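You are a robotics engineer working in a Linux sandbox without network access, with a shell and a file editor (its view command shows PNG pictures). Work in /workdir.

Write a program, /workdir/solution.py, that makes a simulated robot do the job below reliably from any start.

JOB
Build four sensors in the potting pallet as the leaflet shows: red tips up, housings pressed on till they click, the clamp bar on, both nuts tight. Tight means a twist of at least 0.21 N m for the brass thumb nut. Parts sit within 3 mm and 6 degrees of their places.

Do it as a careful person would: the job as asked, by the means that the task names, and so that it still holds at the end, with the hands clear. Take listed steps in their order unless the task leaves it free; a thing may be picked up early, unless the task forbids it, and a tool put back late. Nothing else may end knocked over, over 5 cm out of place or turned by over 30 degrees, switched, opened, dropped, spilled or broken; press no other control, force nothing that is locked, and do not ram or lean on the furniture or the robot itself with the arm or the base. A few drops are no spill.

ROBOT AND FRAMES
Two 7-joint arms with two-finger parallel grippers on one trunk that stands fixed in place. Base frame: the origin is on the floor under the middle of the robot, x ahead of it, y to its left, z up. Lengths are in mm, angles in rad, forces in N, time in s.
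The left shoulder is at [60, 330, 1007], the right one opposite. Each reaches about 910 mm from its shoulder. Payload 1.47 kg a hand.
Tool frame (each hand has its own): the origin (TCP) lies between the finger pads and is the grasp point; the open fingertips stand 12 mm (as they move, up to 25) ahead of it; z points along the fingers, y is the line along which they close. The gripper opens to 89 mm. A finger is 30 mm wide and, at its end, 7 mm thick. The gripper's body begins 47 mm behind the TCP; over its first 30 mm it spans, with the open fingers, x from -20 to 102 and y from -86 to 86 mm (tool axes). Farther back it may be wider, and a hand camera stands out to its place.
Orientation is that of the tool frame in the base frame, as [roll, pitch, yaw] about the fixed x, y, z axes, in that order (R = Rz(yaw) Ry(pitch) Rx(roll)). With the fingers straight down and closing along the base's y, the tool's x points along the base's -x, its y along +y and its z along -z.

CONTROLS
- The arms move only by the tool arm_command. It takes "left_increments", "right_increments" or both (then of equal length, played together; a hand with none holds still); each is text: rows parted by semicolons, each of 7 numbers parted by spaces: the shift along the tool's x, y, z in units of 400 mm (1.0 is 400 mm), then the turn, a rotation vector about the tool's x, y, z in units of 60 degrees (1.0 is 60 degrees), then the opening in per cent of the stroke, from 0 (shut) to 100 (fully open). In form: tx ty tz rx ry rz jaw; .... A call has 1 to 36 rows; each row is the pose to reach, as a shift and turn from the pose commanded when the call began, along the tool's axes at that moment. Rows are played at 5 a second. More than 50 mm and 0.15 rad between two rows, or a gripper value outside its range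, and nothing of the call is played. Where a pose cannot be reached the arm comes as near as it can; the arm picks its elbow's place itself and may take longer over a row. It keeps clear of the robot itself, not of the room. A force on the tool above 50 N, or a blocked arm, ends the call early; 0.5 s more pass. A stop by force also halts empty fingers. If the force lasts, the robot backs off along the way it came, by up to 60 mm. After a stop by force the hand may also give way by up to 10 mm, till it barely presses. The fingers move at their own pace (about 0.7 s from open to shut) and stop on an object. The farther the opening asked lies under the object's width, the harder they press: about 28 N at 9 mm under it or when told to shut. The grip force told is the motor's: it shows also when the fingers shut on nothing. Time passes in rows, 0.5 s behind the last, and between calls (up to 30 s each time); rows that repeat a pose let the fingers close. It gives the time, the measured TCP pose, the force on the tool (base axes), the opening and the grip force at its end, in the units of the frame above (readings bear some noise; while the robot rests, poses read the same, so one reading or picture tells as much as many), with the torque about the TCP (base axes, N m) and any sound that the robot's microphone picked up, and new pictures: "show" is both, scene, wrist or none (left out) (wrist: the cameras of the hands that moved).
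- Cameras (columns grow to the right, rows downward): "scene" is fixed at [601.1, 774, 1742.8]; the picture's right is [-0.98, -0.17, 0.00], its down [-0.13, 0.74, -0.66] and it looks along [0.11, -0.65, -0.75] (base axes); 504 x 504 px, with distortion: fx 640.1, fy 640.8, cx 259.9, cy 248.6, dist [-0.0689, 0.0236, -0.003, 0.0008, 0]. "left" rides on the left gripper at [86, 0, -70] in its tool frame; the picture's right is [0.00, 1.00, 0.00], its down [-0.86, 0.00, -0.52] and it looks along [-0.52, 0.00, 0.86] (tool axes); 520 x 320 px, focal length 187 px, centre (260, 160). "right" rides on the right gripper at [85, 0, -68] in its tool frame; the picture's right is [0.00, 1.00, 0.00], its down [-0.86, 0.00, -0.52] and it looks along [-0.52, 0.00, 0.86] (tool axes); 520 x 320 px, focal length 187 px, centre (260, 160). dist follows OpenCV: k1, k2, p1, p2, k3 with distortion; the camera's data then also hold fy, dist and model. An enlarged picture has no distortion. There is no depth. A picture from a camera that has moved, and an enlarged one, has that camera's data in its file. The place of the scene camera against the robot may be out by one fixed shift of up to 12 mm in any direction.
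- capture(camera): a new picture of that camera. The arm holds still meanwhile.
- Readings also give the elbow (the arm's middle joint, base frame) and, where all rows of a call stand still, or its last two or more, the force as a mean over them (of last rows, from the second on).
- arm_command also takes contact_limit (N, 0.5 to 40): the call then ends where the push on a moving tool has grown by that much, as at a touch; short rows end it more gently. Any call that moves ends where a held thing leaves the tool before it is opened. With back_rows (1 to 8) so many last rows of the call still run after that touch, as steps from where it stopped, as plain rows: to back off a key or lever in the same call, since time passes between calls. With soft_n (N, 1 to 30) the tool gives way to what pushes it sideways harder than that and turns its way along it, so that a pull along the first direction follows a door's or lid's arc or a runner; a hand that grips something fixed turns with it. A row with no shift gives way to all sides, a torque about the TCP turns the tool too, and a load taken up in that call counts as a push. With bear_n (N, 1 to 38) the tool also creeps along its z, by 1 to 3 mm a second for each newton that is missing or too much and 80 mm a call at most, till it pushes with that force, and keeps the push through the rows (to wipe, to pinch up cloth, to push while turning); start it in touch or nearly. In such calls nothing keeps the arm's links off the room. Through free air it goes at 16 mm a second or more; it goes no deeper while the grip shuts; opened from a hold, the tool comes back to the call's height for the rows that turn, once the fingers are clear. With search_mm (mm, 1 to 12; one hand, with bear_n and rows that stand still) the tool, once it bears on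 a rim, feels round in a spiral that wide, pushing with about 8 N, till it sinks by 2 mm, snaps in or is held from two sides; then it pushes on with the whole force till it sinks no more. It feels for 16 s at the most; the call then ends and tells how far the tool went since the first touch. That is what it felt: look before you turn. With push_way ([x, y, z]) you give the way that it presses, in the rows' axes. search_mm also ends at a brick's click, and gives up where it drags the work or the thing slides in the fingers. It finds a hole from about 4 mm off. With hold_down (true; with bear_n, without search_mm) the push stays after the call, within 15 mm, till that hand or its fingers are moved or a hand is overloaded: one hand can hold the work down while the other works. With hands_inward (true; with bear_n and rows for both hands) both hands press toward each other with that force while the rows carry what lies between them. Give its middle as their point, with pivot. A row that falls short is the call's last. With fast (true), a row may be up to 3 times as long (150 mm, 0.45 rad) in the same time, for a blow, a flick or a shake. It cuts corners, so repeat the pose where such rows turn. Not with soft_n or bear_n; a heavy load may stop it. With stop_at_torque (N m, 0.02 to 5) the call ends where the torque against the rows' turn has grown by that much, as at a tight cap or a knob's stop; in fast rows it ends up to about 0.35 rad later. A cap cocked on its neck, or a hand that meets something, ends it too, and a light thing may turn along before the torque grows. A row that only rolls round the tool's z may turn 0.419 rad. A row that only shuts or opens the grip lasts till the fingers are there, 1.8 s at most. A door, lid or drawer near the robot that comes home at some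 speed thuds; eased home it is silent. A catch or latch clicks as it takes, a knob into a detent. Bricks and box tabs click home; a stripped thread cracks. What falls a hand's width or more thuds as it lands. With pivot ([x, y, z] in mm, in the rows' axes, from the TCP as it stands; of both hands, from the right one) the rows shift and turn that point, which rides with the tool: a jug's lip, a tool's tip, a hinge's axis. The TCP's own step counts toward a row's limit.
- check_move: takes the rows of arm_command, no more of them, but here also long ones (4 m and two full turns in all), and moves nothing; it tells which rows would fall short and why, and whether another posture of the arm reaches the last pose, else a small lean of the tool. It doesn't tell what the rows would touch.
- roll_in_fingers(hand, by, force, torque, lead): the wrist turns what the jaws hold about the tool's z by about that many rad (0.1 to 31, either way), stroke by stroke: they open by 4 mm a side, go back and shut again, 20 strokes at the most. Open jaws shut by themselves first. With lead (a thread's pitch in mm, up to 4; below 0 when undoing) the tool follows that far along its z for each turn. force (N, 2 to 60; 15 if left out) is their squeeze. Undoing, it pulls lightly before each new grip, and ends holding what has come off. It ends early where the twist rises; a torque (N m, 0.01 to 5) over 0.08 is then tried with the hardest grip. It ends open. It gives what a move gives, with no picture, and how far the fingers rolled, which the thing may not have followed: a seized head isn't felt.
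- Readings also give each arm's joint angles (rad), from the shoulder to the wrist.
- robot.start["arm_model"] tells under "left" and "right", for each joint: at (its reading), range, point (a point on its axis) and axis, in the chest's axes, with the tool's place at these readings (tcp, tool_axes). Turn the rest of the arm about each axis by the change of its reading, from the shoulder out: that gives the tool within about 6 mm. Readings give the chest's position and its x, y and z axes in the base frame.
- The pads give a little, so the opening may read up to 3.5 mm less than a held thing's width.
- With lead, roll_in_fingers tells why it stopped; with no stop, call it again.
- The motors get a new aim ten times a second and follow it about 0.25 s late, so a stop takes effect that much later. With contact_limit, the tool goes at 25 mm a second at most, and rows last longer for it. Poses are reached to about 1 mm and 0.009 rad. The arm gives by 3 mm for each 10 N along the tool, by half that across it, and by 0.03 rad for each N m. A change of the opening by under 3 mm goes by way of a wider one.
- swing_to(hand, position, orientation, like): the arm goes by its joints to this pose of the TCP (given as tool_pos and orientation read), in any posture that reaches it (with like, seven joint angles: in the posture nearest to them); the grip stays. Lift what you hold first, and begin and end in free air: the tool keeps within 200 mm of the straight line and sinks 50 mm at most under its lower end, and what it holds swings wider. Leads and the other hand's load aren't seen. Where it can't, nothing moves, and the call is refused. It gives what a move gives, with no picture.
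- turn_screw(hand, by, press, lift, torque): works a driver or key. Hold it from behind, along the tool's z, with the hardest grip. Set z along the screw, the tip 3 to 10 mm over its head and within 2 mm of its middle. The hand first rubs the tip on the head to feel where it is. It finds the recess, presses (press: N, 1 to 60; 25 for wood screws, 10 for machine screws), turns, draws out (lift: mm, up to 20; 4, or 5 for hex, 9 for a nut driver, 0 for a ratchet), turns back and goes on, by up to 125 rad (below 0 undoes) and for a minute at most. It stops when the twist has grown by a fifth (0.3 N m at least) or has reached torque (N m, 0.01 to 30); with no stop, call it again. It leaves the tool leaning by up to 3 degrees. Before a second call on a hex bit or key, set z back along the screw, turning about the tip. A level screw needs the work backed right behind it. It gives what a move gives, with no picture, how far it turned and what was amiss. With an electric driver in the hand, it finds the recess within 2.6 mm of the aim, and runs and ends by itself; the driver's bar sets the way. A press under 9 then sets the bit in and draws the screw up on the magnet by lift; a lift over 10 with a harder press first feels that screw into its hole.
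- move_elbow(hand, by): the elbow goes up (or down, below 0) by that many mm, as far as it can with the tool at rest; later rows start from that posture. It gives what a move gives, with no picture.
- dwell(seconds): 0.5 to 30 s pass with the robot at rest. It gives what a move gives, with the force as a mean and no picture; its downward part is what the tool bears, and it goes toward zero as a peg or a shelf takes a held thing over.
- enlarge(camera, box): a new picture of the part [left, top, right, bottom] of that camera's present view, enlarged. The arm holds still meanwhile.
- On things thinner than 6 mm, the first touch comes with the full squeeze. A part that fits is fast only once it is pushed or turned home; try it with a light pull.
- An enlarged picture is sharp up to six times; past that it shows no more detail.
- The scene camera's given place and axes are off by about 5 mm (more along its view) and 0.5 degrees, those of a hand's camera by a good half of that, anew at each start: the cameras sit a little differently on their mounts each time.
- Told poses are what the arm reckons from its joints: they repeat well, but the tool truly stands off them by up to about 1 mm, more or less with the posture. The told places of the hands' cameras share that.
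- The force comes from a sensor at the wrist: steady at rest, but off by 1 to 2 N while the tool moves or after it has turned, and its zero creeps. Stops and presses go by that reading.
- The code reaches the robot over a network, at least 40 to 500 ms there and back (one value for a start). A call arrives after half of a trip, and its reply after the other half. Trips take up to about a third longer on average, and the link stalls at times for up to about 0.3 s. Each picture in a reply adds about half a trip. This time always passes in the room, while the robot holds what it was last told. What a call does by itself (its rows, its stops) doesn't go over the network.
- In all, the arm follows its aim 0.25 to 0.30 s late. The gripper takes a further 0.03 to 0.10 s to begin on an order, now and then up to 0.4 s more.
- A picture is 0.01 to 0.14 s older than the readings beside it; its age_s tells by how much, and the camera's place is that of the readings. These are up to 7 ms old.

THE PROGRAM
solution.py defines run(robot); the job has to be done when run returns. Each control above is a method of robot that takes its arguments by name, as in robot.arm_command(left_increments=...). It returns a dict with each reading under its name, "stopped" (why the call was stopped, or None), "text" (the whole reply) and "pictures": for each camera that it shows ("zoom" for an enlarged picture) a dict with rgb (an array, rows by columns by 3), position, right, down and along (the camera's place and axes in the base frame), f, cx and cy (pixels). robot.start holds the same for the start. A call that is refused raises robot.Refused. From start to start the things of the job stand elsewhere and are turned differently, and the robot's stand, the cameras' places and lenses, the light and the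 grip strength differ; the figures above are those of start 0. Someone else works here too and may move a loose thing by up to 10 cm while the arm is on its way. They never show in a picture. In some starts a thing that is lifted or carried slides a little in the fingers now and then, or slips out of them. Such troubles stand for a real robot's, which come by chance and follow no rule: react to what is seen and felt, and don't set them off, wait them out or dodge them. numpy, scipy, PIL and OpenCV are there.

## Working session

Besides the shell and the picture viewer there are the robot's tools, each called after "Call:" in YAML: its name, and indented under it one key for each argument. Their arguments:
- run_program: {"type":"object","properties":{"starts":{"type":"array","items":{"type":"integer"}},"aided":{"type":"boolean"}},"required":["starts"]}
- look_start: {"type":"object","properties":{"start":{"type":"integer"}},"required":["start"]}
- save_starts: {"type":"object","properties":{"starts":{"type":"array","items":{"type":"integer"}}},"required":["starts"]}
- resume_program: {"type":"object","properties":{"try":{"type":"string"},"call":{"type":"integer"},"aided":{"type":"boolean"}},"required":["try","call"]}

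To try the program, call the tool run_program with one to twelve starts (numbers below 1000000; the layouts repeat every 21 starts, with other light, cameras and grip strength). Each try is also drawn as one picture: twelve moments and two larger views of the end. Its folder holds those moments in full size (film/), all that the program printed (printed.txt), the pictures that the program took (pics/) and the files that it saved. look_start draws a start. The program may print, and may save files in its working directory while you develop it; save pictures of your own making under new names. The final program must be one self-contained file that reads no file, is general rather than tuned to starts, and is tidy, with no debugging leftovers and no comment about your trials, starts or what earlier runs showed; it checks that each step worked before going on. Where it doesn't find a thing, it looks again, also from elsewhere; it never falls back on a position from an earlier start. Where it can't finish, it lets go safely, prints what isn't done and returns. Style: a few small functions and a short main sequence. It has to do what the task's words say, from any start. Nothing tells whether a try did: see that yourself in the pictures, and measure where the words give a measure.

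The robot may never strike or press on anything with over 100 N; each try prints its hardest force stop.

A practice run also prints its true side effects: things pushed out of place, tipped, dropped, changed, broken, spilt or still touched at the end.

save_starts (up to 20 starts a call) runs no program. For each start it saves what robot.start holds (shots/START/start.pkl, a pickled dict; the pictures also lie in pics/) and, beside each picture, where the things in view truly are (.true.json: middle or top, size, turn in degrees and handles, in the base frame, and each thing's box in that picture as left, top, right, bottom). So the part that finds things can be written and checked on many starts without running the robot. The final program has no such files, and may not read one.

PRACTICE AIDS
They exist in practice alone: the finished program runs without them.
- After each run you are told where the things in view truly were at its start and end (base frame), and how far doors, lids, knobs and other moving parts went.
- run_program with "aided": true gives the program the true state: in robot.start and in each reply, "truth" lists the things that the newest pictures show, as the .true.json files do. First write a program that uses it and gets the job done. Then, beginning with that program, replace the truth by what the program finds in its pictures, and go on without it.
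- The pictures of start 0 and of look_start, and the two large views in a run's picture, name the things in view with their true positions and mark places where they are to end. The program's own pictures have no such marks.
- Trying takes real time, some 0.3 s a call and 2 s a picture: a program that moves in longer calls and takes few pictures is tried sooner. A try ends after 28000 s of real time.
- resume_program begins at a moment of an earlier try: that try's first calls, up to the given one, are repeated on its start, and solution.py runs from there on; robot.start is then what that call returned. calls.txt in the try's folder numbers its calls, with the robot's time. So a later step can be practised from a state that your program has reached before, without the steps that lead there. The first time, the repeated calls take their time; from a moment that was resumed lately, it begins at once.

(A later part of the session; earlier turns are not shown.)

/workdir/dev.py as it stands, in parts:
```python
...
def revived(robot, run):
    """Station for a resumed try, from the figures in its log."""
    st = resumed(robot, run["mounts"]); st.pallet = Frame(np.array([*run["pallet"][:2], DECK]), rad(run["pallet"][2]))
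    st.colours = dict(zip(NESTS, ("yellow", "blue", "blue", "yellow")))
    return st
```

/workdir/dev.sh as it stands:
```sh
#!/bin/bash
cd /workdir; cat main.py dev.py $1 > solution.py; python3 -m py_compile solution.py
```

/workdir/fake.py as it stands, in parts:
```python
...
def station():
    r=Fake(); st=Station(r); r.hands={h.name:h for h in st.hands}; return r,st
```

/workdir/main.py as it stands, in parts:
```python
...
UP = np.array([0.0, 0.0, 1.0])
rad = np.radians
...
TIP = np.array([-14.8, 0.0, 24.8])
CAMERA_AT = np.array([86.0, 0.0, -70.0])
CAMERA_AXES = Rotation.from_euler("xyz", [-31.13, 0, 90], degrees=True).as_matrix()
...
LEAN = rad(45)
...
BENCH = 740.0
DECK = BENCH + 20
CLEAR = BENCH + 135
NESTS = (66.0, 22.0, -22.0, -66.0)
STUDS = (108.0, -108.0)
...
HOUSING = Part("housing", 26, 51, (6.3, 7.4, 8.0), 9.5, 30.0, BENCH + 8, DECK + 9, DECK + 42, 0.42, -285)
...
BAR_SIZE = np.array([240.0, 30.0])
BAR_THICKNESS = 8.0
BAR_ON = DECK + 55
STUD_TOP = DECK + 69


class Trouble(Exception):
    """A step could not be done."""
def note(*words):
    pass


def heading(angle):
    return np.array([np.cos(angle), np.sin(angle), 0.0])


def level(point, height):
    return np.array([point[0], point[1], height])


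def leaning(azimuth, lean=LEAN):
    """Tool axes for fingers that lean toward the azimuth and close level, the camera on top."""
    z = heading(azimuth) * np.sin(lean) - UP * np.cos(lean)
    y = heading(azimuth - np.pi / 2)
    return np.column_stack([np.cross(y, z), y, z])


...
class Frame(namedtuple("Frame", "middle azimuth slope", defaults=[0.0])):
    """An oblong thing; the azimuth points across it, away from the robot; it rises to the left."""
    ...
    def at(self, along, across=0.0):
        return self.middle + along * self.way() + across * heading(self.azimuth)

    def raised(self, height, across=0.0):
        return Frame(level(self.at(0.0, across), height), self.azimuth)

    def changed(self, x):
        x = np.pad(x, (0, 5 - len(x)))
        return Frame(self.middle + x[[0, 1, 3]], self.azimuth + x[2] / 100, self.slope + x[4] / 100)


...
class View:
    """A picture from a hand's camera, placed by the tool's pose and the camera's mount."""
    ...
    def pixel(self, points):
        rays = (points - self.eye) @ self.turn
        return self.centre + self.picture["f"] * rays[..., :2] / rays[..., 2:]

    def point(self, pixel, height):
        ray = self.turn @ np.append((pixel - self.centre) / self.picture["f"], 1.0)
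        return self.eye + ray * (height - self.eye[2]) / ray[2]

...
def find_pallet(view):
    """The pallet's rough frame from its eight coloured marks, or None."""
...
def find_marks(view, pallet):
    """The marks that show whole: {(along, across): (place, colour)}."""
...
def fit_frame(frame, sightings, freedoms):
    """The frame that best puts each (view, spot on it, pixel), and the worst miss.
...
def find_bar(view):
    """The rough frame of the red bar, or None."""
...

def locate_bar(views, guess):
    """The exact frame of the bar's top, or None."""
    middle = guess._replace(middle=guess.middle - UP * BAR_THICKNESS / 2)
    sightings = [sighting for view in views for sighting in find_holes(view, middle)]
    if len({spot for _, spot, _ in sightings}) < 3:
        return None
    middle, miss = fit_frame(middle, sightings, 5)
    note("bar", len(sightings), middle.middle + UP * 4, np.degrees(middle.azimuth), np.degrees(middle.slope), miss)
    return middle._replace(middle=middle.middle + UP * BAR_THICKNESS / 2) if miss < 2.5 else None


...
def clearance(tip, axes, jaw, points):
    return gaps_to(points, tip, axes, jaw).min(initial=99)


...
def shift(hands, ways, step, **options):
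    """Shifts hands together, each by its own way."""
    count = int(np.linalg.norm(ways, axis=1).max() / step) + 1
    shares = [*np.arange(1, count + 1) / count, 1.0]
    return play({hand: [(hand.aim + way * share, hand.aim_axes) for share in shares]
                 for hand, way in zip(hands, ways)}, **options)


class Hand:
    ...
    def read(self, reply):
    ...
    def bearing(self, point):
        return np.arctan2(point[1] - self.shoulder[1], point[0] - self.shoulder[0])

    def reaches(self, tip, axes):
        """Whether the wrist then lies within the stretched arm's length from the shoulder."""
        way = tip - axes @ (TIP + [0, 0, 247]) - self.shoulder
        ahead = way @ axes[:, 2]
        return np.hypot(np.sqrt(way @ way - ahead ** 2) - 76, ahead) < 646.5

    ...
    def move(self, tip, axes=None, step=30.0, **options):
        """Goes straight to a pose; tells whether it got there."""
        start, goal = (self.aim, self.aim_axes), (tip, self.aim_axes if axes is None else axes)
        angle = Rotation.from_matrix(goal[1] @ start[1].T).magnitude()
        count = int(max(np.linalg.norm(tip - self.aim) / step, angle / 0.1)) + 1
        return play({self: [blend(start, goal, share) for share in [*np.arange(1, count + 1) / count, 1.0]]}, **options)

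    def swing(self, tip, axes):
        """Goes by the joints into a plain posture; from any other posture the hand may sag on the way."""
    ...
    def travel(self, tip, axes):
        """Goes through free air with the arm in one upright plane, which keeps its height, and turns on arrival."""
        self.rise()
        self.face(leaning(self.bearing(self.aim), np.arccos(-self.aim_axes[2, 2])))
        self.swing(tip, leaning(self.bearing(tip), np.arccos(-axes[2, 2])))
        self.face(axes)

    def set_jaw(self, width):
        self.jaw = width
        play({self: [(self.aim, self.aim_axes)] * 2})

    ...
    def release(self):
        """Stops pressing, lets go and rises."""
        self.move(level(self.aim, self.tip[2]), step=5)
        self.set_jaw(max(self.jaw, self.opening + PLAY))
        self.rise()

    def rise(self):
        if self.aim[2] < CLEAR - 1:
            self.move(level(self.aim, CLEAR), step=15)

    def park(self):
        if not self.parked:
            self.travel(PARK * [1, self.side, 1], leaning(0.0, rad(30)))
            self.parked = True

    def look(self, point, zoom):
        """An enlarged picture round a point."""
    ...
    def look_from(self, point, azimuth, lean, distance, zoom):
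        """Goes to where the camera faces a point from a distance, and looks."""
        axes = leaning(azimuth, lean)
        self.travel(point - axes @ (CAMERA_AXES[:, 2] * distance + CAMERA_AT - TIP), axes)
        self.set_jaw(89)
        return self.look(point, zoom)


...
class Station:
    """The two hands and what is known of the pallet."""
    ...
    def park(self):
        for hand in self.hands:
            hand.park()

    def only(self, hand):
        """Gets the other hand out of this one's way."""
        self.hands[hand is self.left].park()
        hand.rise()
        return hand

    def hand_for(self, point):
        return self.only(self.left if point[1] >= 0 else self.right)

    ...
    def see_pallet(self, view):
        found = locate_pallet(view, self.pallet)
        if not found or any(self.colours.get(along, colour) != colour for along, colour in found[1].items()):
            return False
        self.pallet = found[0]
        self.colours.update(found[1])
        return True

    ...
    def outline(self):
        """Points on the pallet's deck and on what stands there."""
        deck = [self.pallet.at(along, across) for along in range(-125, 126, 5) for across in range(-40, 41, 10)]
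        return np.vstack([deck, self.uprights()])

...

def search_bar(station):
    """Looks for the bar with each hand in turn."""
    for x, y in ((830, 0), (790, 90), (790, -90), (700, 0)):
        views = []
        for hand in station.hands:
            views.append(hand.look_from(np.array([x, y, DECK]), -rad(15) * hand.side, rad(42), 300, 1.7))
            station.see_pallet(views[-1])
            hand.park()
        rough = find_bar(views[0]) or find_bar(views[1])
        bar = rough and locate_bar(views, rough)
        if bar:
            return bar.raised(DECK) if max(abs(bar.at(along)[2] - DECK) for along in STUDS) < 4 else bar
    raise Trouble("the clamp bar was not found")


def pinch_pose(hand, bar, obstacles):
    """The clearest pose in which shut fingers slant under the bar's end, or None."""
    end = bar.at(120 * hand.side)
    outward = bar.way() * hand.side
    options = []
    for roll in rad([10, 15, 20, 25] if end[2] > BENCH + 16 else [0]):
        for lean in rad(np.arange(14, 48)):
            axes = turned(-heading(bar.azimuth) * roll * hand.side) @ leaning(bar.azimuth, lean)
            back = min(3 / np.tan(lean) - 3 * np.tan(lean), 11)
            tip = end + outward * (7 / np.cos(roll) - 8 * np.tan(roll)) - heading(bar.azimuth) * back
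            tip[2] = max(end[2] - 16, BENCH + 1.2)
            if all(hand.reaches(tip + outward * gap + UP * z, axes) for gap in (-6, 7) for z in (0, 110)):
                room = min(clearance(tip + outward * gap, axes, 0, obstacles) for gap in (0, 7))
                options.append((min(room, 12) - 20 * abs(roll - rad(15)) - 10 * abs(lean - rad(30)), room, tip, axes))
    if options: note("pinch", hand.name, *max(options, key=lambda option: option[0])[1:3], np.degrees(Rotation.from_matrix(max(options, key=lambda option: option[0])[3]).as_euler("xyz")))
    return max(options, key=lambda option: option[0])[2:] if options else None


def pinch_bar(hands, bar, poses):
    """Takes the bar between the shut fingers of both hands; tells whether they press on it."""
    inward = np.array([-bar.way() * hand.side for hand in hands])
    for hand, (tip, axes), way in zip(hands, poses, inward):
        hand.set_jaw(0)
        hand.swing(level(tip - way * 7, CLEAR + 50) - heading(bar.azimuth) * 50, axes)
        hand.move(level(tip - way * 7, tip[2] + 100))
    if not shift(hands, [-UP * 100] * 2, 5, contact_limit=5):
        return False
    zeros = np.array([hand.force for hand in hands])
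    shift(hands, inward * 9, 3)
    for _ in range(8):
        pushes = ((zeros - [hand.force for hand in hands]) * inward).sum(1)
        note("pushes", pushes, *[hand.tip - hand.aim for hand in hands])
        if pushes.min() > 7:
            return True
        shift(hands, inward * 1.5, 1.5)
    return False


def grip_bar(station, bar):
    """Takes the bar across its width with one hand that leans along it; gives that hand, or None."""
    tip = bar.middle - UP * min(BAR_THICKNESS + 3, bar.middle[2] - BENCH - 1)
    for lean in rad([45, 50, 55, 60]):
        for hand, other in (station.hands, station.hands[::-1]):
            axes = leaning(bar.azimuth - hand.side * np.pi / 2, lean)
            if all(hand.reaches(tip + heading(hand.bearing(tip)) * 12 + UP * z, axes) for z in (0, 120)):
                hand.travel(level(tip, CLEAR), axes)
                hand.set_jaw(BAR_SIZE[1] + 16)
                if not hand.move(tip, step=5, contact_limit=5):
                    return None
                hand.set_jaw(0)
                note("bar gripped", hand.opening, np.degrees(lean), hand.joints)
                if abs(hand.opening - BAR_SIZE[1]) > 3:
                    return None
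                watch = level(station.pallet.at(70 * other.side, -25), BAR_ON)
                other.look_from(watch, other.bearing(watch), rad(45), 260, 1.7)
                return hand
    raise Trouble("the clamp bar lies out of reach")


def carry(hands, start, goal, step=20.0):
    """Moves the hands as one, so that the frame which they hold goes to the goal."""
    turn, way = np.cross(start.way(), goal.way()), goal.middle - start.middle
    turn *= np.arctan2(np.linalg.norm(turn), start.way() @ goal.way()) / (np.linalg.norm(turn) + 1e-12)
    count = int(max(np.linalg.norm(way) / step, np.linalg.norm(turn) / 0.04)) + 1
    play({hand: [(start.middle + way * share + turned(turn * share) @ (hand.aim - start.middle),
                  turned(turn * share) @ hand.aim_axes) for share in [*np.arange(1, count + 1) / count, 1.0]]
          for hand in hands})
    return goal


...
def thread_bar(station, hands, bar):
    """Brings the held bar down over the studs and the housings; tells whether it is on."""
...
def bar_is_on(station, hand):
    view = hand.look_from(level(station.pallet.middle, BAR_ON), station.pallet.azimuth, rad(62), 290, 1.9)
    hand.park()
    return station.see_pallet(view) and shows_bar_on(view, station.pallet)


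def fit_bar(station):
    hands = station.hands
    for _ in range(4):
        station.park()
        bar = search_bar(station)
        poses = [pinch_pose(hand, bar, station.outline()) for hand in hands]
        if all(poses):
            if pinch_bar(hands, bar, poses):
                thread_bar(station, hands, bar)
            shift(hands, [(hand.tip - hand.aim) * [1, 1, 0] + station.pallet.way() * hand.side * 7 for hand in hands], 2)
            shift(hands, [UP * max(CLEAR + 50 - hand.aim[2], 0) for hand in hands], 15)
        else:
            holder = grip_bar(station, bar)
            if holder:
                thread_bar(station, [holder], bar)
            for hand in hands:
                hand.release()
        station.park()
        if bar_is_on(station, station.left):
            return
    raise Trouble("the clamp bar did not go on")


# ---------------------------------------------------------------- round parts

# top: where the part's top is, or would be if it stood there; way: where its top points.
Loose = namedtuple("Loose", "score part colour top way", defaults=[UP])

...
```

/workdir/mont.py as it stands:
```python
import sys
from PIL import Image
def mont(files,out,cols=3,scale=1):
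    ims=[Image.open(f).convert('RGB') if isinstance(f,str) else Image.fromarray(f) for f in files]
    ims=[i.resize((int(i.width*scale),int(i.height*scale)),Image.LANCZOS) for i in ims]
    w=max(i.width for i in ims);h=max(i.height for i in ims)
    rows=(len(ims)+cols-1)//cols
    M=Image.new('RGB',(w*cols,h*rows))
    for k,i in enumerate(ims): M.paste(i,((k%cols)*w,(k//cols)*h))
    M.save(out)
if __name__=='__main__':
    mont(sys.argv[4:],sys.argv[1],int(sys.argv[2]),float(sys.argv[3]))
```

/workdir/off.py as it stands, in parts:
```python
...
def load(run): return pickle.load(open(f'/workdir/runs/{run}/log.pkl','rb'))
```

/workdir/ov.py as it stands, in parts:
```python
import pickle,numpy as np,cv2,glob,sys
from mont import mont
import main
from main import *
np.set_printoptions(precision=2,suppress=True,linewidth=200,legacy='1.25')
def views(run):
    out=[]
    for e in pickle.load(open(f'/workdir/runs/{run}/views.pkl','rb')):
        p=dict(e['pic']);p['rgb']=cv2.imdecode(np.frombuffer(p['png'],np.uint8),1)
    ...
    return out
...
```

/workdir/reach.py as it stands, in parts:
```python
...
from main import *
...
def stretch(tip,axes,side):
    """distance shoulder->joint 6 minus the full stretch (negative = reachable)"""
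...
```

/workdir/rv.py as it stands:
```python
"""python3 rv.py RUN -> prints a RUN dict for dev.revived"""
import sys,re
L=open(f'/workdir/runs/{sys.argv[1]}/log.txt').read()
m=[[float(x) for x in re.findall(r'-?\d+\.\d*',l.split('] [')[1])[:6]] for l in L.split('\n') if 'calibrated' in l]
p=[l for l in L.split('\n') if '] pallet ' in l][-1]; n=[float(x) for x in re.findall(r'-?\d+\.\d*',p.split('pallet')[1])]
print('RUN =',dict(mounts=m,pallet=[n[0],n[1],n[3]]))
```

View /tmp/m20.png

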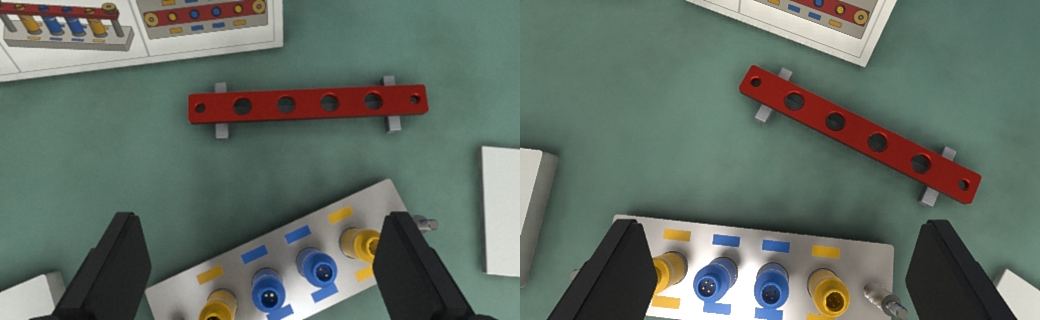

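View /tmp/m.png

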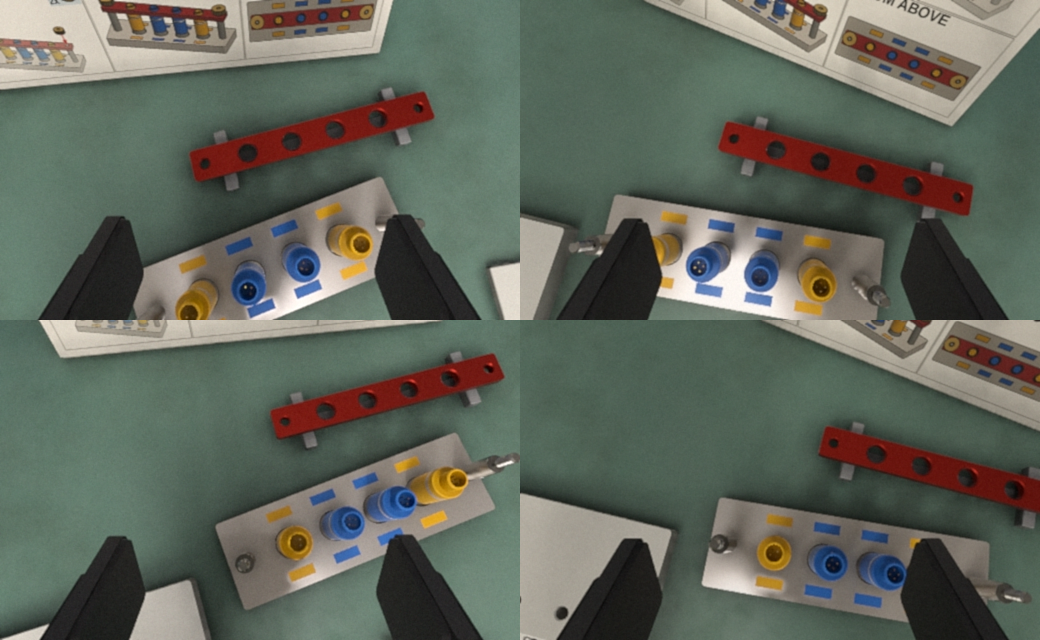

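```bash
cd /workdir && cat > c1.py <<'E'
import sys
from ov import *
import main
def cal(V, extra):
    pallet=find_pallet(V[0]); S=[]
    for v in V[1:]:
        v0=View(v.picture,v.tcp,v.axes,np.zeros(6))
        m=find_marks(v0,find_pallet(v0) or pallet)
        S.append((v0,{k:v0.pixel(p) for k,(p,_) in m.items()}))
    def misses(x,raw=False):
        frame,out=pallet.changed(x[6:10]),[0.15*x[9:10],0.015*x[:3],0.12*x[3:6],0.01*x[10:]]
        offs=[]
        for seen,pix in S:
            p=dict(seen.picture); 
            if extra: p['f']=p['f']*(1+x[10]/100)
            view=View(p,seen.tcp,seen.axes,x[:6])
            off=np.array([view.point(pix[m],frame.middle[2])-frame.at(*m) for m in pix])
            out.append((off-0.88*off.mean(0))[:,:2].ravel()); offs.append(off.mean(0)[:2])
        return np.array(offs) if raw else np.concatenate(out)
    fit=least_squares(misses,np.zeros(10+extra),loss='soft_l1',f_scale=0.3)
    return fit.x,fit.fun.std(),pallet.changed(fit.x[6:10]).middle,misses(fit.x,True)
for run in sys.argv[1:]:
    V=views(run)
    for h in ('left','right'):
        W=[v for v in V if v.e['hand']==h][:6]
        for e in (0,1):
            x,s,m,o=cal(W,e); print(run,h,x,round(s,3),m, o.ravel() if not e else '')
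E
python3 c1.py 034_start33 034_start35 034_start17 034_start20; cat runs/034_start33/pics/*json | head -c 900
```

```text
034_start33 left [ 0.68 -0.46 -2.51  0.45  0.47  1.09 -0.06 -1.67  0.42  0.53] 0.079 [732.62  14.05 760.53] [ 0.1   0.17 -0.23  0.01 -0.21  0.15  0.11 -0.47  0.2   0.13]
034_start33 left [ 1.27 -0.45 -3.93  0.47  0.46  1.   -0.21 -1.62  0.51  0.41  0.62] 0.074 [732.47  14.1  760.41] 
034_start33 right [-1.4  -0.64  0.67 -0.02 -0.27  0.6  -1.84  1.26  0.63 -1.2 ] 0.103 [731.25  11.62 758.8 ] [-0.21 -0.04  0.33 -0.26 -0.11  0.66 -0.26 -0.34  0.24 -0.2 ]
034_start33 right [-2.01 -0.59  2.02 -0.01 -0.28  0.54 -1.68  1.31  0.7  -1.08 -0.61] 0.1 [731.41  11.67 758.92] 
034_start35 left [ 6.26 -0.32 -3.34 -0.1  -0.15 -0.17  3.53 -1.24 -1.2   0.25] 0.056 [707.54  -5.1  760.25] [ 0.06 -0.1  -0.09 -0.07 -0.02  0.12  0.12 -0.15 -0.07  0.17]
034_start35 left [ 6.36 -0.32 -3.56 -0.1  -0.15 -0.18  3.51 -1.23 -1.19  0.23  0.1 ] 0.056 [707.52  -5.09 760.23] 
034_start35 right [-1.25  2.1   2.4   0.36 -0.34 -0.26  1.11 -0.89 -1.43  0.65] 0.094 [708.58  -6.45 760.65] [-0.09 -0.14 -0.08  0.35 -0.12  0.16  0.24 -0.17  0.01 -0.06]
034_start35 right [-0.84  2.07  1.44  0.37 -0.33 -0.19  1.   -0.93 -1.51  0.56  0.43] 0.091 [708.47  -6.49 760.56] 
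034_start17 left [ 2.77  1.96 -3.81 -0.27 -0.05 -0.28 -0.74 -2.21 -0.17 -0.09] 0.051 [734.09   1.16 759.91] [-0.08 -0.11  0.09  0.05  0.18  0.1  -0.07  0.06 -0.13 -0.07]
034_start17 left [ 2.59  1.95 -3.4  -0.27 -0.05 -0.26 -0.69 -2.23 -0.19 -0.05 -0.18] 0.05 [734.14   1.15 759.94] 
034_start17 right [ 0.56  2.17 -0.93  0.05  0.63  0.15  1.88 -4.13 -0.17  0.52] 0.062 [734.99   1.35 760.52] [ 0.07 -0.03 -0.19 -0.01 -0.18 -0.04  0.21  0.2   0.07 -0.06]
034_start17 right [ 0.91  2.12 -1.74  0.05  0.65  0.22  1.78 -4.16 -0.24  0.45  0.36] 0.06 [734.89   1.32 760.45] 
034_start20 left [ 2.74 -0.97 -6.89 -0.45 -0.4   0.22 -1.63  2.37 -2.12  0.23] 0.058 [722.43   2.02 760.23] [ 0.03  0.06 -0.1  -0.28 -0.14 -0.05  0.2   0.23  0.02  0.01]
034_start20 left [ 2.8  -0.96 -7.02 -0.45 -0.4   0.21 -1.64  2.38 -2.11  0.22  0.06] 0.057 [722.42   2.02 760.22] 
034_start20 right [-3.53 -0.57  4.96  0.14 -0.4   0.09 -1.03  1.29  2.06  0.34] 0.071 [723.4    1.18 760.34] [ 0.01  0.01 -0.18  0.41 -0.03 -0.23  0.16 -0.08  0.04 -0.12]
034_start20 right [-3.68 -0.57  5.32  0.13 -0.4   0.07 -0.99  1.3   2.07  0.37 -0.16] 0.07 [723.44   1.2  760.37] 
{"position": [373.4, 236.2, 1081.4], "right": [0.0015, 1.0, 0.0001], "down": [0.8557, -0.0013, 0.5175], "along": [0.5175, -0.0007, -0.8557], "f": 187.3, "cx": 260.0, "cy": 160.0, "age_s": 0.13}{"position": [329.9, -203.9, 1134.8], "right": [0.0017, 1.0, -0.0026], "down": [0.857, -0.0001, 0.5153], "along": [0.5153, -0.003, -0.857], "f": 187.3, "cx": 260.0, "cy": 160.0, "age_s": 0.126}{"position": [314.6, -655.7, 1340.3], "right": [0.9073, -0.4205, 0.0], "down": [-0.2461, -0.531, -0.8108], "along": [0.341, 0.7357, -0.5853], "f": 519.2, "cx": 259.9, "cy": 248.6, "fy": 519.7, "dist": [-0.0689, 0.0236, -0.003, 0.0008, 0], "model": "radial", "age_s": 0.126}{"position":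 [707.3, 18.3, 1090.9], "right": [-0.3418, -0.9398, 0.0004], "down": [-0.9395, 0.3417, 0.0219], "along": [-0.0207, 0.0072, -0.9998], "f": 318.3, "cx": 260.0, "cy": 160.0, "age_s": 0.137}{"position": [737.7, 14.2, 1011.0], "right"
```

```bash
cd /workdir && python3 - <<'E'
import pickle,numpy as np
from main import *
np.set_printoptions(precision=1,suppress=True,linewidth=220)
C=pickle.load(open('runs/034_start33/calls.pkl','rb'))
for c in C:
    if 449<=c['n']<=464:
        o=f"{c['n']} {c['name'][:6]} {c['by']}"
        for h in ('left','right'):
            ax=Rotation.from_euler('xyz',c[h+'_orientation']).as_matrix(); o+=f" | {np.array(c[h+'_tool_pos'])+ax@TIP} F{np.array(c[h+'_ft_force'])}"
        print(o)
E
```

```text
449 swing_ ['travel', 'park'] | [560.3 329.7 969.8] F[ 0.   0.5 -0.1] | [ 560.2 -330.5  970.3] F[ 0.3 -0.1  0.4]
450 arm_co ['set_jaw', 'pinch_bar'] | [560.5 329.8 969.9] F[ 0.1  0.5 -0.3] | [ 560.2 -330.1  970. ] F[ 0.1 -0.1  0.2]
451 swing_ ['pinch_bar', 'fit_bar'] | [789.5  74.6 924.9] F[0.1 0.4 0.2] | [ 560.2 -330.4  970. ] F[0.4 0.1 0.2]
452 arm_co ['move', 'pinch_bar'] | [839.7  74.1 840.4] F[ 0.   0.3 -0.2] | [ 560.3 -330.4  970. ] F[-0.1  0.1  0.3]
453 arm_co ['set_jaw', 'pinch_bar'] | [839.7  73.9 840.8] F[0.  0.4 0.2] | [ 560.2 -330.3  970. ] F[0.  0.  0.3]
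454 swing_ ['pinch_bar', 'fit_bar'] | [839.3  74.2 841. ] F[0.  0.3 0. ] | [ 785.2 -191.7  924.9] F[ 0.1 -0.4  0.2]
455 arm_co ['move', 'pinch_bar'] | [839.2  73.9 841. ] F[-0.2  0.1  0.3] | [ 834.8 -192.9  841. ] F[ 0.4 -0.5  0.1]
456 arm_co ['shift', 'pinch_bar'] | [840.3  73.3 748. ] F[-0.9  0.5  1.8] | [ 834.7 -192.8  743.3] F[ 0.  -0.1  0.1]
457 arm_co ['shift', 'fit_bar'] | [840.8  79.1 747.9] F[ 0.4 -0.5  1.9] | [ 835.3 -199.9  743.2] F[-0.1  0.1  0. ]
458 arm_co ['shift', 'fit_bar'] | [839.8  80.2 924.7] F[ 0.4  0.6 -0.3] | [ 835.8 -200.1  925.6] F[ 0.  -0.1  0.2]
459 arm_co ['move', 'face'] | [839.5  80.6 924.8] F[ 0.2  0.3 -0.2] | [ 835.7 -200.   925.2] F[ 0.2 -0.1  0.2]
460 swing_ ['travel', 'park'] | [560.  330.4 970. ] F[ 0.1  0.4 -0.1] | [ 835.5 -200.   924.7] F[0.2 0.1 0. ]
461 arm_co ['move', 'face'] | [559.8 330.4 970.1] F[0.2 0.2 0. ] | [ 836.2 -200.2  924.9] F[0.1 0.3 0.3]
462 swing_ ['travel', 'park'] | [559.8 330.3 970. ] F[ 0.5  0.3 -0.3] | [ 560.  -330.5  970.1] F[0.1 0.4 0.6]
463 swing_ ['travel', 'look_from'] | [619.4   1.1 930.6] F[ 0.1  0.  -0.3] | [ 559.9 -330.7  970.2] F[0.2 0.3 0.2]
464 arm_co ['move', 'face'] | [619.    1.5 930.2] F[ 0.3  0.5 -0.5] | [ 559.9 -330.6  970.2] F[-0.2  0.4  0.4]
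```

```bash
cd /workdir && python3 - <<'E'
s=open('main.py').read()
def rep(a,b):
    global s
    assert s.count(a)==1,(s.count(a),a)
    s=s.replace(a,b)
rep('''BAR_ON = DECK + 55
''','''BAR_ON = DECK + 55
PINCH_GAP = 10.0
''')
rep('''def locate_bar(views, guess):''','''def locate_bar(views, guess, freedoms=5):''')
rep('''fit_frame(middle, sightings, 5)''','''fit_frame(middle, sightings, freedoms)''')
a=s.index('def search_bar(station):'); b=s.index('def pinch_pose(')
s=s[:a]+'''def search_bar(station):
    """Finds the bar, and then its height from two views along it."""
    for x, y in ((830, 0), (800, -120), (800, 120), (680, -100), (680, 100)):
        hand = station.hand_for([x, y])
        view = hand.look_from(np.array([x, y, DECK]), -rad(15) * hand.side, rad(42), 300, 1.5)
        station.see_pallet(view)
        rough = find_bar(view)
        if rough:
            views = [hand.look_from(rough.at(along), hand.bearing(rough.middle), rad(50), 290, 1.7) for along in (-55, 55)]
            bar = locate_bar(views, rough)
            if bar and max(abs(bar.at(along)[2] - DECK) for along in STUDS) < 5.5:  # it lies on its stand
                bar = locate_bar(views, bar.raised(DECK), 3)
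            if bar:
                return bar
    raise Trouble("the clamp bar was not found")


'''+s[b:]
rep('''for gap in (-6, 7) for z in (0, 110)):''','''for gap in (-6, PINCH_GAP) for z in (0, 110)):''')
rep('''for gap in (0, 7))''','''for gap in (0, PINCH_GAP))''')
rep('''        hand.swing(level(tip - way * 7, CLEAR + 50) - heading(bar.azimuth) * 50, axes)
        hand.move(level(tip - way * 7, tip[2] + 100))''','''        hand.swing(level(tip - way * PINCH_GAP, CLEAR + 50) - heading(bar.azimuth) * 50, axes)
        hand.move(tip - way * PINCH_GAP + UP * 100)''')
rep('''    shift(hands, inward * 9, 3)''','''    shift(hands, inward * (PINCH_GAP + 2), 3)''')
a=s.index('def grip_bar(station, bar):'); b=s.index('def carry(')
s=s[:a]+'''def grip_pose(station, bar):
    """A hand and a pose in which it leans along the bar and takes it across its width, or None."""
    tip = bar.middle - UP * min(BAR_THICKNESS + 3, bar.middle[2] - BENCH - 1)
    for lean, hand in product(rad([45, 50, 55, 60]), station.hands):
        axes = leaning(bar.azimuth - hand.side * np.pi / 2, lean)
        if all(hand.reaches(tip + heading(hand.bearing(tip)) * 12 + UP * z, axes) for z in (0, 120)):
            return hand, tip, axes
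    return None


def grip_bar(station, hand, tip, axes):
    """Takes the bar with one hand, while the other goes to watch the pallet; tells whether the hand has it."""
    hand.travel(level(tip, CLEAR), axes)
    hand.set_jaw(BAR_SIZE[1] + 16)
    if not hand.move(tip, step=5, contact_limit=5):
        return False
    hand.set_jaw(0)
    note("bar gripped", hand.opening, hand.joints)
    other = station.other(hand)
    watch = level(station.pallet.at(70 * other.side, -25), BAR_ON)
    other.look_from(watch, other.bearing(watch), rad(45), 260, 1.7)
    return abs(hand.opening - BAR_SIZE[1]) < 3


def draw_bar(station, bar, far):
    """Hooks a finger tip into a hole, as near to the far end of the bar as it can reach, and draws the bar nearer."""
    way = -heading(bar.azimuth) * 12
    for along, lean, hand in product(sorted(NESTS, key=lambda along: abs(along - far)), (LEAN, rad(50)), station.hands):
        tip = bar.at(along) - UP * BAR_THICKNESS
        axes = leaning(hand.bearing(tip), lean)
        if hand.reaches(tip, axes) and clearance(tip + way, axes, 0, station.outline()) > 5:
            hand.set_jaw(0)
            hand.travel(level(tip, CLEAR), axes)
            hand.move(tip + UP * 20, step=15, contact_limit=8)
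            hand.move(tip - UP, step=2, contact_limit=3)
            note("hooked", hand.name, along, np.degrees(lean), hand.tip - bar.at(along), hand.aim - hand.tip, hand.force)
            hand.move(hand.aim + way, step=2, contact_limit=8)
            note("drawn", hand.tip - bar.at(along), hand.force)
            hand.rise()
            return
    raise Trouble("the clamp bar lies out of reach")


'''+s[b:]
a=s.index('def fit_bar(station):'); b=s.index('# ---------------------------------------------------------------- round parts')
s=s[:a]+'''def fit_bar(station):
    """Puts the bar on with both hands if they reach its ends, else with one, else after drawing it nearer."""
    hands = station.hands
    for _ in range(6):
        bar = search_bar(station)
        station.park()
        pinches, grip = [pinch_pose(hand, bar, station.outline()) for hand in hands], grip_pose(station, bar)
        if all(pinches):
            if pinch_bar(hands, bar, pinches):
                thread_bar(station, hands, bar)
            outward = [station.pallet.way() * hand.side * PINCH_GAP for hand in hands]
            shift(hands, [level(hand.tip - hand.aim, 0) + way for hand, way in zip(hands, outward)], 2)
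            shift(hands, [UP * max(CLEAR + 50 - hand.aim[2], 0) for hand in hands], 15)
        elif grip:
            if grip_bar(station, *grip):
                thread_bar(station, [grip[0]], bar)
            grip[0].release()
        else:
            draw_bar(station, bar, sum(120 * hand.side for hand, pinch in zip(hands, pinches) if not pinch))
            continue
        station.park()
        if bar_is_on(station, station.left):
            return
    raise Trouble("the clamp bar did not go on")


'''+s[b:]
rep('''    def only(self, hand):
        """Gets the other hand out of this one's way."""
        self.hands[hand is self.left].park()''','''    def other(self, hand):
        return self.right if hand is self.left else self.left

    def only(self, hand):
        """Gets the other hand out of this one's way."""
        self.other(hand).park()''')
open('main.py','w').write(s)
E
python3 rv.py 034_start20; python3 rv.py 034_start33; cat t13.py | head -30; grep -n "" runs/034_start20/calls.txt | sed -n '415,422p' | cut -c1-160;  grep -n "" runs/034_start33/calls.txt | sed -n '420,426p' | cut -c1-160
```

```text
RUN = {'mounts': [[2.74, -0.97, -6.89, -0.45, -0.4, 0.22], [-3.53, -0.57, 4.96, 0.14, -0.4, 0.09]], 'pallet': [723.23, 1.59, 8.68]}
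RUN = {'mounts': [[0.68, -0.46, -2.51, 0.45, 0.47, 1.09], [-1.4, -0.64, 0.67, -0.02, -0.27, 0.6]], 'pallet': [734.0, 13.78, 5.28]}
RUN = {'mounts': [[4.31, 5.37, -4.51, 0.12, -0.39, -0.77], [-3.69, -2.06, -2.11, 0.61, -0.0, 0.61]], 'pallet': [707.99, -3.91, -5.52]}
def trial(robot):
    st = revived(robot, RUN); st.built = [(FOOT, a) for a in (-66., -22., 22.)]
    build_in(st, FOOT, 66.)
    try: find_loose(st, FOOT, "grey")
    except Trouble as t: print(t)
    st.park()
415:415 654.9 s arm_command
416:416 656.1 s arm_command
417:417 658.1 s arm_command
418:418 658.2 s enlarge
419:419 659.9 s swing_to
420:420 661.8 s swing_to
421:421 663.0 s arm_command
422:422 664.5 s arm_command
420:420 753.2 s arm_command
421:421 755.0 s arm_command
422:422 757.1 s arm_command
423:423 757.4 s enlarge
424:424 758.9 s arm_command
425:425 760.7 s swing_to
426:426 763.5 s swing_to
```

```bash
cd /workdir && cat > c2.py <<'E'
import pickle,types
from main import *
import main
L=pickle.load(open('layouts.pkl','rb'))+[([722.5,2,784],-81.2,[874,-62,756],-103)]
R=types.SimpleNamespace(start=pickle.load(open('shots/0/start.pkl','rb')))
st=Station(R)
for s,(pc,py,bc,by) in enumerate(L):
    st.pallet=Frame(np.array([pc[0],pc[1],DECK]),rad(py+90)); bar=Frame(np.array([bc[0],bc[1],DECK]),rad(by+90))
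    st.built=[(HOUSING,a) for a in NESTS]
    o=f'{s:2d}'
    for h in st.hands:
        p=pinch_pose(h,bar,st.outline())
        if p:
            out=bar.way()*h.side
            o+=f' | lean {np.degrees(np.arccos(-p[1][2,2])):3.0f} room {min(clearance(p[0]+out*g,p[1],0,st.outline()) for g in (0,10)):5.1f}'
        else: o+=' | none'
    g=grip_pose(st,bar); o+=f' grip {g[0].name if g else None}'
    h=st.left
    for al in (-55,55):
        axes=leaning(h.bearing(bar.middle),rad(50)); tip=bar.at(al)-axes@(CAMERA_AXES[:,2]*290+CAMERA_AT-TIP); o+=f' {h.reaches(tip,axes)} z{tip[2]:.0f}'
    print(o)
E
python3 c2.py
```

```text
 0 | lean  40 room  70.3 | lean  30 room  12.8 grip None True z896 True z896
 1 | lean  41 room  11.2 | lean  33 room  64.4 grip None True z896 True z896
 2 | lean  33 room  40.1 | lean  33 room  38.5 grip None True z896 True z896
 3 | lean  37 room  10.0 | lean  34 room  82.7 grip None True z896 True z896
 4 | lean  30 room  13.2 | lean  28 room  11.9 grip None True z896 True z896
 5 | lean  29 room   5.0 | lean  33 room  45.4 grip None True z896 True z896
 6 | lean  31 room  12.4 | lean  33 room  19.0 grip None True z896 True z896
 7 | lean  33 room  40.9 | lean  23 room  12.2 grip None True z896 True z896
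 8 | lean  33 room  64.7 | lean  33 room  16.2 grip None True z896 True z896
 9 | lean  33 room  40.3 | none grip left True z896 True z896
10 | lean  33 room  47.1 | lean  33 room  23.8 grip None True z896 True z896
11 | lean  29 room  12.1 | lean  33 room  73.7 grip None True z896 True z896
12 | lean  31 room  13.1 | lean  33 room  61.1 grip None True z896 True z896
13 | lean  33 room  26.5 | lean  35 room  12.2 grip None True z896 True z896
14 | lean  38 room  23.6 | lean  33 room  84.9 grip None True z896 True z896
15 | lean  21 room   7.1 | lean  33 room  78.6 grip None True z896 True z896
16 | lean  33 room  46.3 | lean  31 room   9.4 grip None True z896 True z896
17 | lean  34 room  32.7 | lean  33 room  27.2 grip None True z896 True z896
18 | lean  38 room  30.8 | lean  33 room  89.2 grip None True z896 True z896
19 | lean  30 room   2.3 | lean  33 room  94.0 grip None True z896 True z896
20 | none | lean  33 room  47.6 grip None True z896 True z896
```

```bash
cd /workdir && python3 - <<'E'
s=open('main.py').read()
def rep(a,b):
    global s
    assert s.count(a)==1,(s.count(a),a)
    s=s.replace(a,b)
rep('PINCH_GAP = 10.0','PINCH_GAP = 7.5')
rep('''        hand.move(tip - way * PINCH_GAP + UP * 100)
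''','''        hand.move(tip - way * PINCH_GAP + UP * 100)
        seen = locate_bar([hand.look(bar.at(50 * hand.side), 2.2)], bar, 3) or bar  # each arm has its own error
        note("own error", seen.at(120 * hand.side) - bar.at(120 * hand.side))
        hand.move(hand.aim + seen.at(120 * hand.side) - bar.at(120 * hand.side))
''')
open('main.py','w').write(s)
E
cat > t14.py <<'E'
RUNS = {20: {'mounts': [[2.74, -0.97, -6.89, -0.45, -0.4, 0.22], [-3.53, -0.57, 4.96, 0.14, -0.4, 0.09]], 'pallet': [723.23, 1.59, 8.68]},
        33: {'mounts': [[0.68, -0.46, -2.51, 0.45, 0.47, 1.09], [-1.4, -0.64, 0.67, -0.02, -0.27, 0.6]], 'pallet': [731.07, 11.15, 5.28]}}
def trial(robot):
    st = revived(robot, RUNS[WHICH]); st.built = [(HOUSING, a) for a in NESTS]
    try: fit_bar(st); print("bar on")
    except Trouble as t: print(t)
    st.park()
WHICH = 20
E
./dev.sh t14.py; python3 c2.py | cut -c1-60
```

```text
 0 | lean  40 room  71.4 | lean  30 room  12.8 grip None Tru
 1 | lean  41 room  11.2 | lean  33 room  64.4 grip None Tru
 2 | lean  33 room  40.1 | lean  33 room  38.5 grip None Tru
 3 | lean  37 room  10.0 | lean  34 room  82.7 grip None Tru
 4 | lean  30 room  13.2 | lean  28 room  11.9 grip None Tru
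 5 | lean  29 room   5.0 | lean  33 room  45.4 grip None Tru
 6 | lean  31 room  12.4 | lean  33 room  19.0 grip None Tru
 7 | lean  33 room  40.9 | lean  23 room  12.2 grip None Tru
 8 | lean  33 room  64.7 | lean  33 room  16.2 grip None Tru
 9 | lean  33 room  40.3 | none grip left True z896 True z89
10 | lean  33 room  47.1 | lean  33 room  23.8 grip None Tru
11 | lean  29 room  12.1 | lean  33 room  73.7 grip None Tru
12 | lean  31 room  13.1 | lean  33 room  61.1 grip None Tru
13 | lean  33 room  26.5 | lean  35 room  12.2 grip None Tru
14 | lean  38 room  23.6 | lean  33 room  84.9 grip None Tru
15 | lean  21 room   7.1 | lean  33 room  78.6 grip None Tru
16 | lean  33 room  46.3 | lean  31 room   9.4 grip None Tru
17 | lean  34 room  32.7 | lean  33 room  27.2 grip None Tru
18 | lean  38 room  30.8 | lean  33 room  89.2 grip None Tru
19 | lean  30 room   2.3 | lean  33 room  94.0 grip None Tru
20 | none | lean  33 room  47.6 grip None True z896 True z89
```

Call:
resume_program:
  try: "034_start20"
  call: 418

```text
start 20: the program ran to its end; ended at 681 s after 19 calls; force stops 0; side effects: none; picture: runs/035_start20/film.png
truly, at the start (base frame, mm): potting pallet middle [723.0, 2.0, 784.0], turned -81.0 degrees; sensor foot middle [725.0, 369.0, 772.0], turned -82.0 degrees; red-tipped core middle [668.0, 361.0, 765.0], turned -82.0 degrees; yellow coil middle [679.0, -259.0, 759.0], turned -110.0 degrees; sensor foot middle [731.0, 326.0, 772.0], turned -82.0 degrees; red-tipped core middle [674.0, 317.0, 765.0], turned -82.0 degrees; blue coil middle [694.0, -218.0, 759.0], turned -110.0 degrees; sensor foot middle [738.0, 282.0, 772.0], turned -82.0 degrees; red-tipped core middle [680.0, 274.0, 765.0], turned -82.0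 degrees; blue coil middle [648.0, -342.0, 759.0], turned -110.0 degrees; sensor foot middle [744.0, 239.0, 772.0], turned -82.0 degrees; red-tipped core middle [686.0, 230.0, 765.0], turned -82.0 degrees; yellow coil middle [663.0, -301.0, 759.0], turned -110.0 degrees; clamp bar middle [874.0, -62.0, 756.0], turned -103.0 degrees; yellow sensor housing middle [703.0, -362.0, 773.0], turned -110.0 degrees; blue sensor housing middle [718.0, -321.0, 773.0], turned -110.0 degrees
truly, at the end (base frame, mm): potting pallet middle [723.0, 2.0, 784.0], turned -81.0 degrees; sensor foot middle [719.0, 23.0, 764.0], turned -121.0 degrees; red-tipped core middle [713.0, 67.0, 782.0], turned -96.0 degrees; yellow coil middle [713.0, 66.0, 785.0], turned -85.0 degrees; sensor foot middle [713.0, 67.0, 764.0], turned -83.0 degrees; red-tipped core middle [726.0, -20.0, 782.0], turned -109.0 degrees; blue coil middle [726.0, -21.0, 785.0], turned -95.0 degrees; sensor foot middle [726.0, -20.0, 764.0], turned -105.0 degrees; red-tipped core middle [733.0, -63.0, 782.0], turned -107.0 degrees; blue coil middle [719.0, 23.0, 785.0], turned -81.0 degrees; sensor foot middle [733.0, -63.0, 764.0], turned -111.0 degrees; red-tipped core middle [719.0, 23.0, 782.0], turned -98.0 degrees; yellow coil middle [733.0, -64.0, 785.0], turned -91.0 degrees; clamp bar middle [874.0, -62.0, 756.0], turned -103.0 degrees; yellow sensor housing middle [733.0, -63.0, 794.0], turned -86.0 degrees; blue sensor housing middle [726.0, -20.0, 794.0], turned -61.0 degrees
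the clamp bar lies out of reach
```

```bash
cd /workdir && cat runs/035_start20/log.txt | cut -c1-200; cat > r21.py <<'E'
from reach import *
import types
R=types.SimpleNamespace(start=pickle.load(open('shots/0/start.pkl','rb')))
st=Station(R); st.pallet=Frame(np.array([723.,2,DECK]),rad(8.8)); st.built=[(HOUSING,a) for a in NESTS]
B=Frame(np.array([874.,-62,760]),rad(-13))
for along in NESTS:
    for h in st.hands:
        o=f'{along} {h.name:5s}'
        for lean in (35,40,45,50,55,60):
            tip=B.at(along)-UP*8; ax=leaning(h.bearing(tip),rad(lean))
            o+=f' | {lean}: {stretch(tip,ax,h.side):5.1f} room {clearance(tip-heading(B.azimuth)*12,ax,0,st.outline()):5.1f}'
        print(o)
E
python3 r21.py
```

```text
[7 t667 v0] pallet 4 [722.68   2.37 760.  ] 8.81 0.43
[17 t677 v2] bar 12 [874.08 -61.44 759.96] -12.59 0.35 0.41
[17 t677 v2] bar 12 [874.08 -61.35 760.  ] -12.71 0.00 0.41
[19 t681 v2] pinch right 47.99 [ 843.17 -182.62  744.  ] [-162.81  -28.88  -21.21]
66.0 left  | 35:  39.6 room  42.0 | 40:  26.2 room  29.9 | 45:  15.3 room  17.6 | 50:   7.2 room   7.4 | 55:   1.9 room   0.3 | 60:  -0.5 room  -7.4
66.0 right | 35:  41.3 room  37.5 | 40:  27.9 room  25.4 | 45:  17.0 room  12.8 | 50:   8.8 room   0.2 | 55:   3.5 room  -4.7 | 60:   1.2 room -12.0
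22.0 left  | 35:  47.1 room  28.3 | 40:  33.7 room  17.6 | 45:  22.8 room   7.5 | 50:  14.6 room   1.1 | 55:   9.3 room  -4.9 | 60:   6.9 room  -9.0
22.0 right | 35:  17.0 room  25.8 | 40:   3.7 room  14.4 | 45:  -7.0 room   2.5 | 50: -15.1 room  -9.7 | 55: -20.2 room -13.5 | 60: -22.3 room -19.8
-22.0 left  | 35:  56.8 room  15.0 | 40:  43.4 room   6.3 | 45:  32.4 room   0.1 | 50:  24.1 room  -4.4 | 55:  18.7 room  -9.3 | 60:  16.2 room -12.7
-22.0 right | 35:  -5.7 room  11.4 | 40: -18.9 room  -0.1 | 45: -29.5 room -11.8 | 50: -37.4 room -13.8 | 55: -42.3 room -15.4 | 60: -44.2 room -17.1
-66.0 left  | 35:  68.4 room   3.3 | 40:  54.9 room   1.2 | 45:  44.0 room  -6.8 | 50:  35.6 room -10.8 | 55:  30.1 room -14.4 | 60:  27.5 room -14.4
-66.0 right | 35: -26.7 room  10.1 | 40: -39.8 room   1.5 | 45: -50.3 room   1.0 | 50: -58.0 room  -1.0 | 55: -62.7 room  -2.2 | 60: -64.4 room  -6.7
```

```bash
cd /workdir && cat > r22.py <<'E'
from reach import *
import types,collections
R=types.SimpleNamespace(start=pickle.load(open('shots/0/start.pkl','rb')))
st=Station(R); st.built=[(HOUSING,a) for a in NESTS]
rng=np.random.default_rng(0); cnt=collections.Counter()
def one(B,far,O):
    best=None
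    for along in NESTS:
        if along*far<0: continue
        for h in st.hands:
            for lean in range(30,52):
                tip=B.at(along)-UP*8; ax=leaning(h.bearing(tip),rad(lean))
                if h.reaches(tip,ax):
                    r=clearance(tip-heading(B.azimuth)*10,ax,0,O); best=max(best or (-99,),(round(r,1),h.name,along,lean)); break
    return best
def two(B,O):
    best=None
    for along in (-44,0,44):
        for h in st.hands:
            for lean in range(25,52):
                tip=B.at(along)-UP*8; ax=leaning(B.azimuth,rad(lean))
                if h.reaches(tip,ax):
                    r=clearance(tip-heading(B.azimuth)*10,ax,37,O); best=max(best or (-99,),(round(r,1),h.name,along,lean)); break
    return best
cases=[((723,2,8.8),(874,-62,-13))]
while len(cases)<250:
    p=(rng.uniform(700,755),rng.uniform(-20,25),rng.uniform(-14,14)); b=(rng.uniform(822,885),rng.uniform(-115,90),rng.uniform(-14,14))
    d=min(np.linalg.norm([b[0]-60,b[1]-s*330,756-1007]) for s in (1,-1))
    P=Frame(np.array([p[0],p[1],DECK]),rad(p[2]));B=Frame(np.array([b[0],b[1],DECK]),rad(b[2]))
    gap=min((B.at(a,-30)-P.middle)@heading(P.azimuth) for a in (-120,120) )
    if d<910 and 95<b[0]-p[0]<170 and gap>45: cases.append((p,b))
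for p,b in cases:
    st.pallet=Frame(np.array([p[0],p[1],DECK]),rad(p[2]));B=Frame(np.array([b[0],b[1],DECK]),rad(b[2]));O=st.outline()
    ps=[pinch_pose(h,B,O) for h in st.hands]
    if all(ps):
        room=min(clearance(q[0]+B.way()*h.side*g,q[1],0,O) for h,q in zip(st.hands,ps) for g in (0,7.5))
        cnt['pinch' if room>2 else 'tight']+=1
        if room<=2: print('tight',np.round(p),np.round(b),round(room,1))
    elif grip_pose(st,B): cnt['grip']+=1
    else:
        far=sum(120*h.side for h,q in zip(st.hands,ps) if not q); cnt['draw']+=1
        print('draw',np.round(p),np.round(b),far,'one',one(B,far,O),'two',two(B,O))
print(cnt)
E
time python3 r22.py
```

```text
draw [723.   2.   9.] [874 -62 -13] 120 one (np.float64(8.5), 'right', 22.0, 43) two (np.float64(2.4), 'right', -44, 36)
draw [718. -13.  -1.] [872. -68. -13.] 120 one (np.float64(23.5), 'right', 22.0, 42) two (np.float64(23.4), 'right', -44, 35)
tight [744.  22.  -7.] [856. -24.  12.] -0.3
tight [753.  -3.   1.] [859.  59. -10.] -0.3
draw [748.   3.  -4.] [885. -50.  -9.] 120 one (np.float64(-7.1), 'right', 22.0, 50) two (np.float64(1.4), 'right', -44, 41)
draw [748.  17.   5.] [882.  75.   7.] -120 one (np.float64(4.9), 'left', -22.0, 44) two (np.float64(11.8), 'left', 44, 37)
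tight [748.   1.  12.] [870.  73. -10.] -4.3
tight [743.   5.  -8.] [ 857. -113.    6.] -7.1
tight [741. -16.  -2.] [847. -74.  12.] 0.4
tight [739.   2.  14.] [871.  55.  -7.] -6.6
draw [737.   6.   4.] [878. -80. -10.] 120 one (np.float64(5.0), 'right', 22.0, 42) two (np.float64(10.7), 'right', -44, 35)
tight [742.   2.   6.] [842.  67.  -7.] -0.5
tight [729.   1.  -8.] [870. -91.  -7.] 1.5
tight [744.   0.  11.] [860.  47.  -9.] -5.2
tight [753.  12.  12.] [881.  49. -11.] -8.3
tight [740.   5.  13.] [848.  87.  -2.] -5.1
tight [755.  21.  -6.] [873. -97.  12.] -8.3
tight [726.   5.  -6.] [ 851. -106.    9.] -0.2
tight [750.  14.  -0.] [ 875. -114.    5.] -5.0
tight [738.  -3.  12.] [874.  60. -11.] -3.1
draw [715.  22. -11.] [ 870. -111.   -7.] 120 one (np.float64(49.9), 'right', 22.0, 35) two (np.float64(69.5), 'right', -44, 29)
tight [748.  -4.  12.] [881.  49.  -3.] -5.0
draw [744.  -9. -12.] [860. -85. -13.] 120 one (np.float64(15.5), 'right', 22.0, 35) two (np.float64(24.2), 'right', -44, 29)
tight [750.  12.  -8.] [883. -45.   9.] -3.1
tight [715.  -3.  10.] [822.  67.  -5.] 1.2
tight [734.  22. -12.] [856. -69.   6.] -2.7
tight [736.   7. -13.] [853. -47.  -4.] 0.1
draw [731. -19.  -7.] [883. -98. -10.] 120 one (np.float64(21.9), 'right', 22.0, 42) two (np.float64(35.1), 'right', -44, 35)
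tight [750.  -1.   8.] [885. -99.   6.] -1.0
tight [753.  -8.   4.] [870. -85.  10.] -1.5
tight [737. -11.  -3.] [843. -64.   8.] -4.5
draw [717.  21.  -9.] [878. -84.  -6.] 120 one (np.float64(37.9), 'right', 22.0, 41) two (np.float64(52.9), 'right', -44, 34)
tight [740.   5. -13.] [ 844. -113.   -5.] -8.8
tight [733.  -3. -14.] [850. -60.  14.] 1.8
tight [747.  -1.  -4.] [878. -97.  13.] -4.8
tight [719. -12. -13.] [ 843. -102.   -9.] 0.1
draw [705.  11.  -0.] [874. -78.  -9.] 120 one (np.float64(34.5), 'right', 22.0, 40) two (np.float64(42.1), 'right', -44, 34)
draw [718.  22.   3.] [877. -95. -13.] 120 one (np.float64(19.7), 'right', 22.0, 40) two (np.float64(33.7), 'right', -44, 33)
tight [755.   5. -11.] [876. -27.   4.] -2.9
tight [724. -19.  -8.] [867. -92.  14.] -0.2
Counter({'pinch': 210, 'tight': 29, 'draw': 11})
real	1m2.418s
user	1m2.550s
sys	0m0.048s
```

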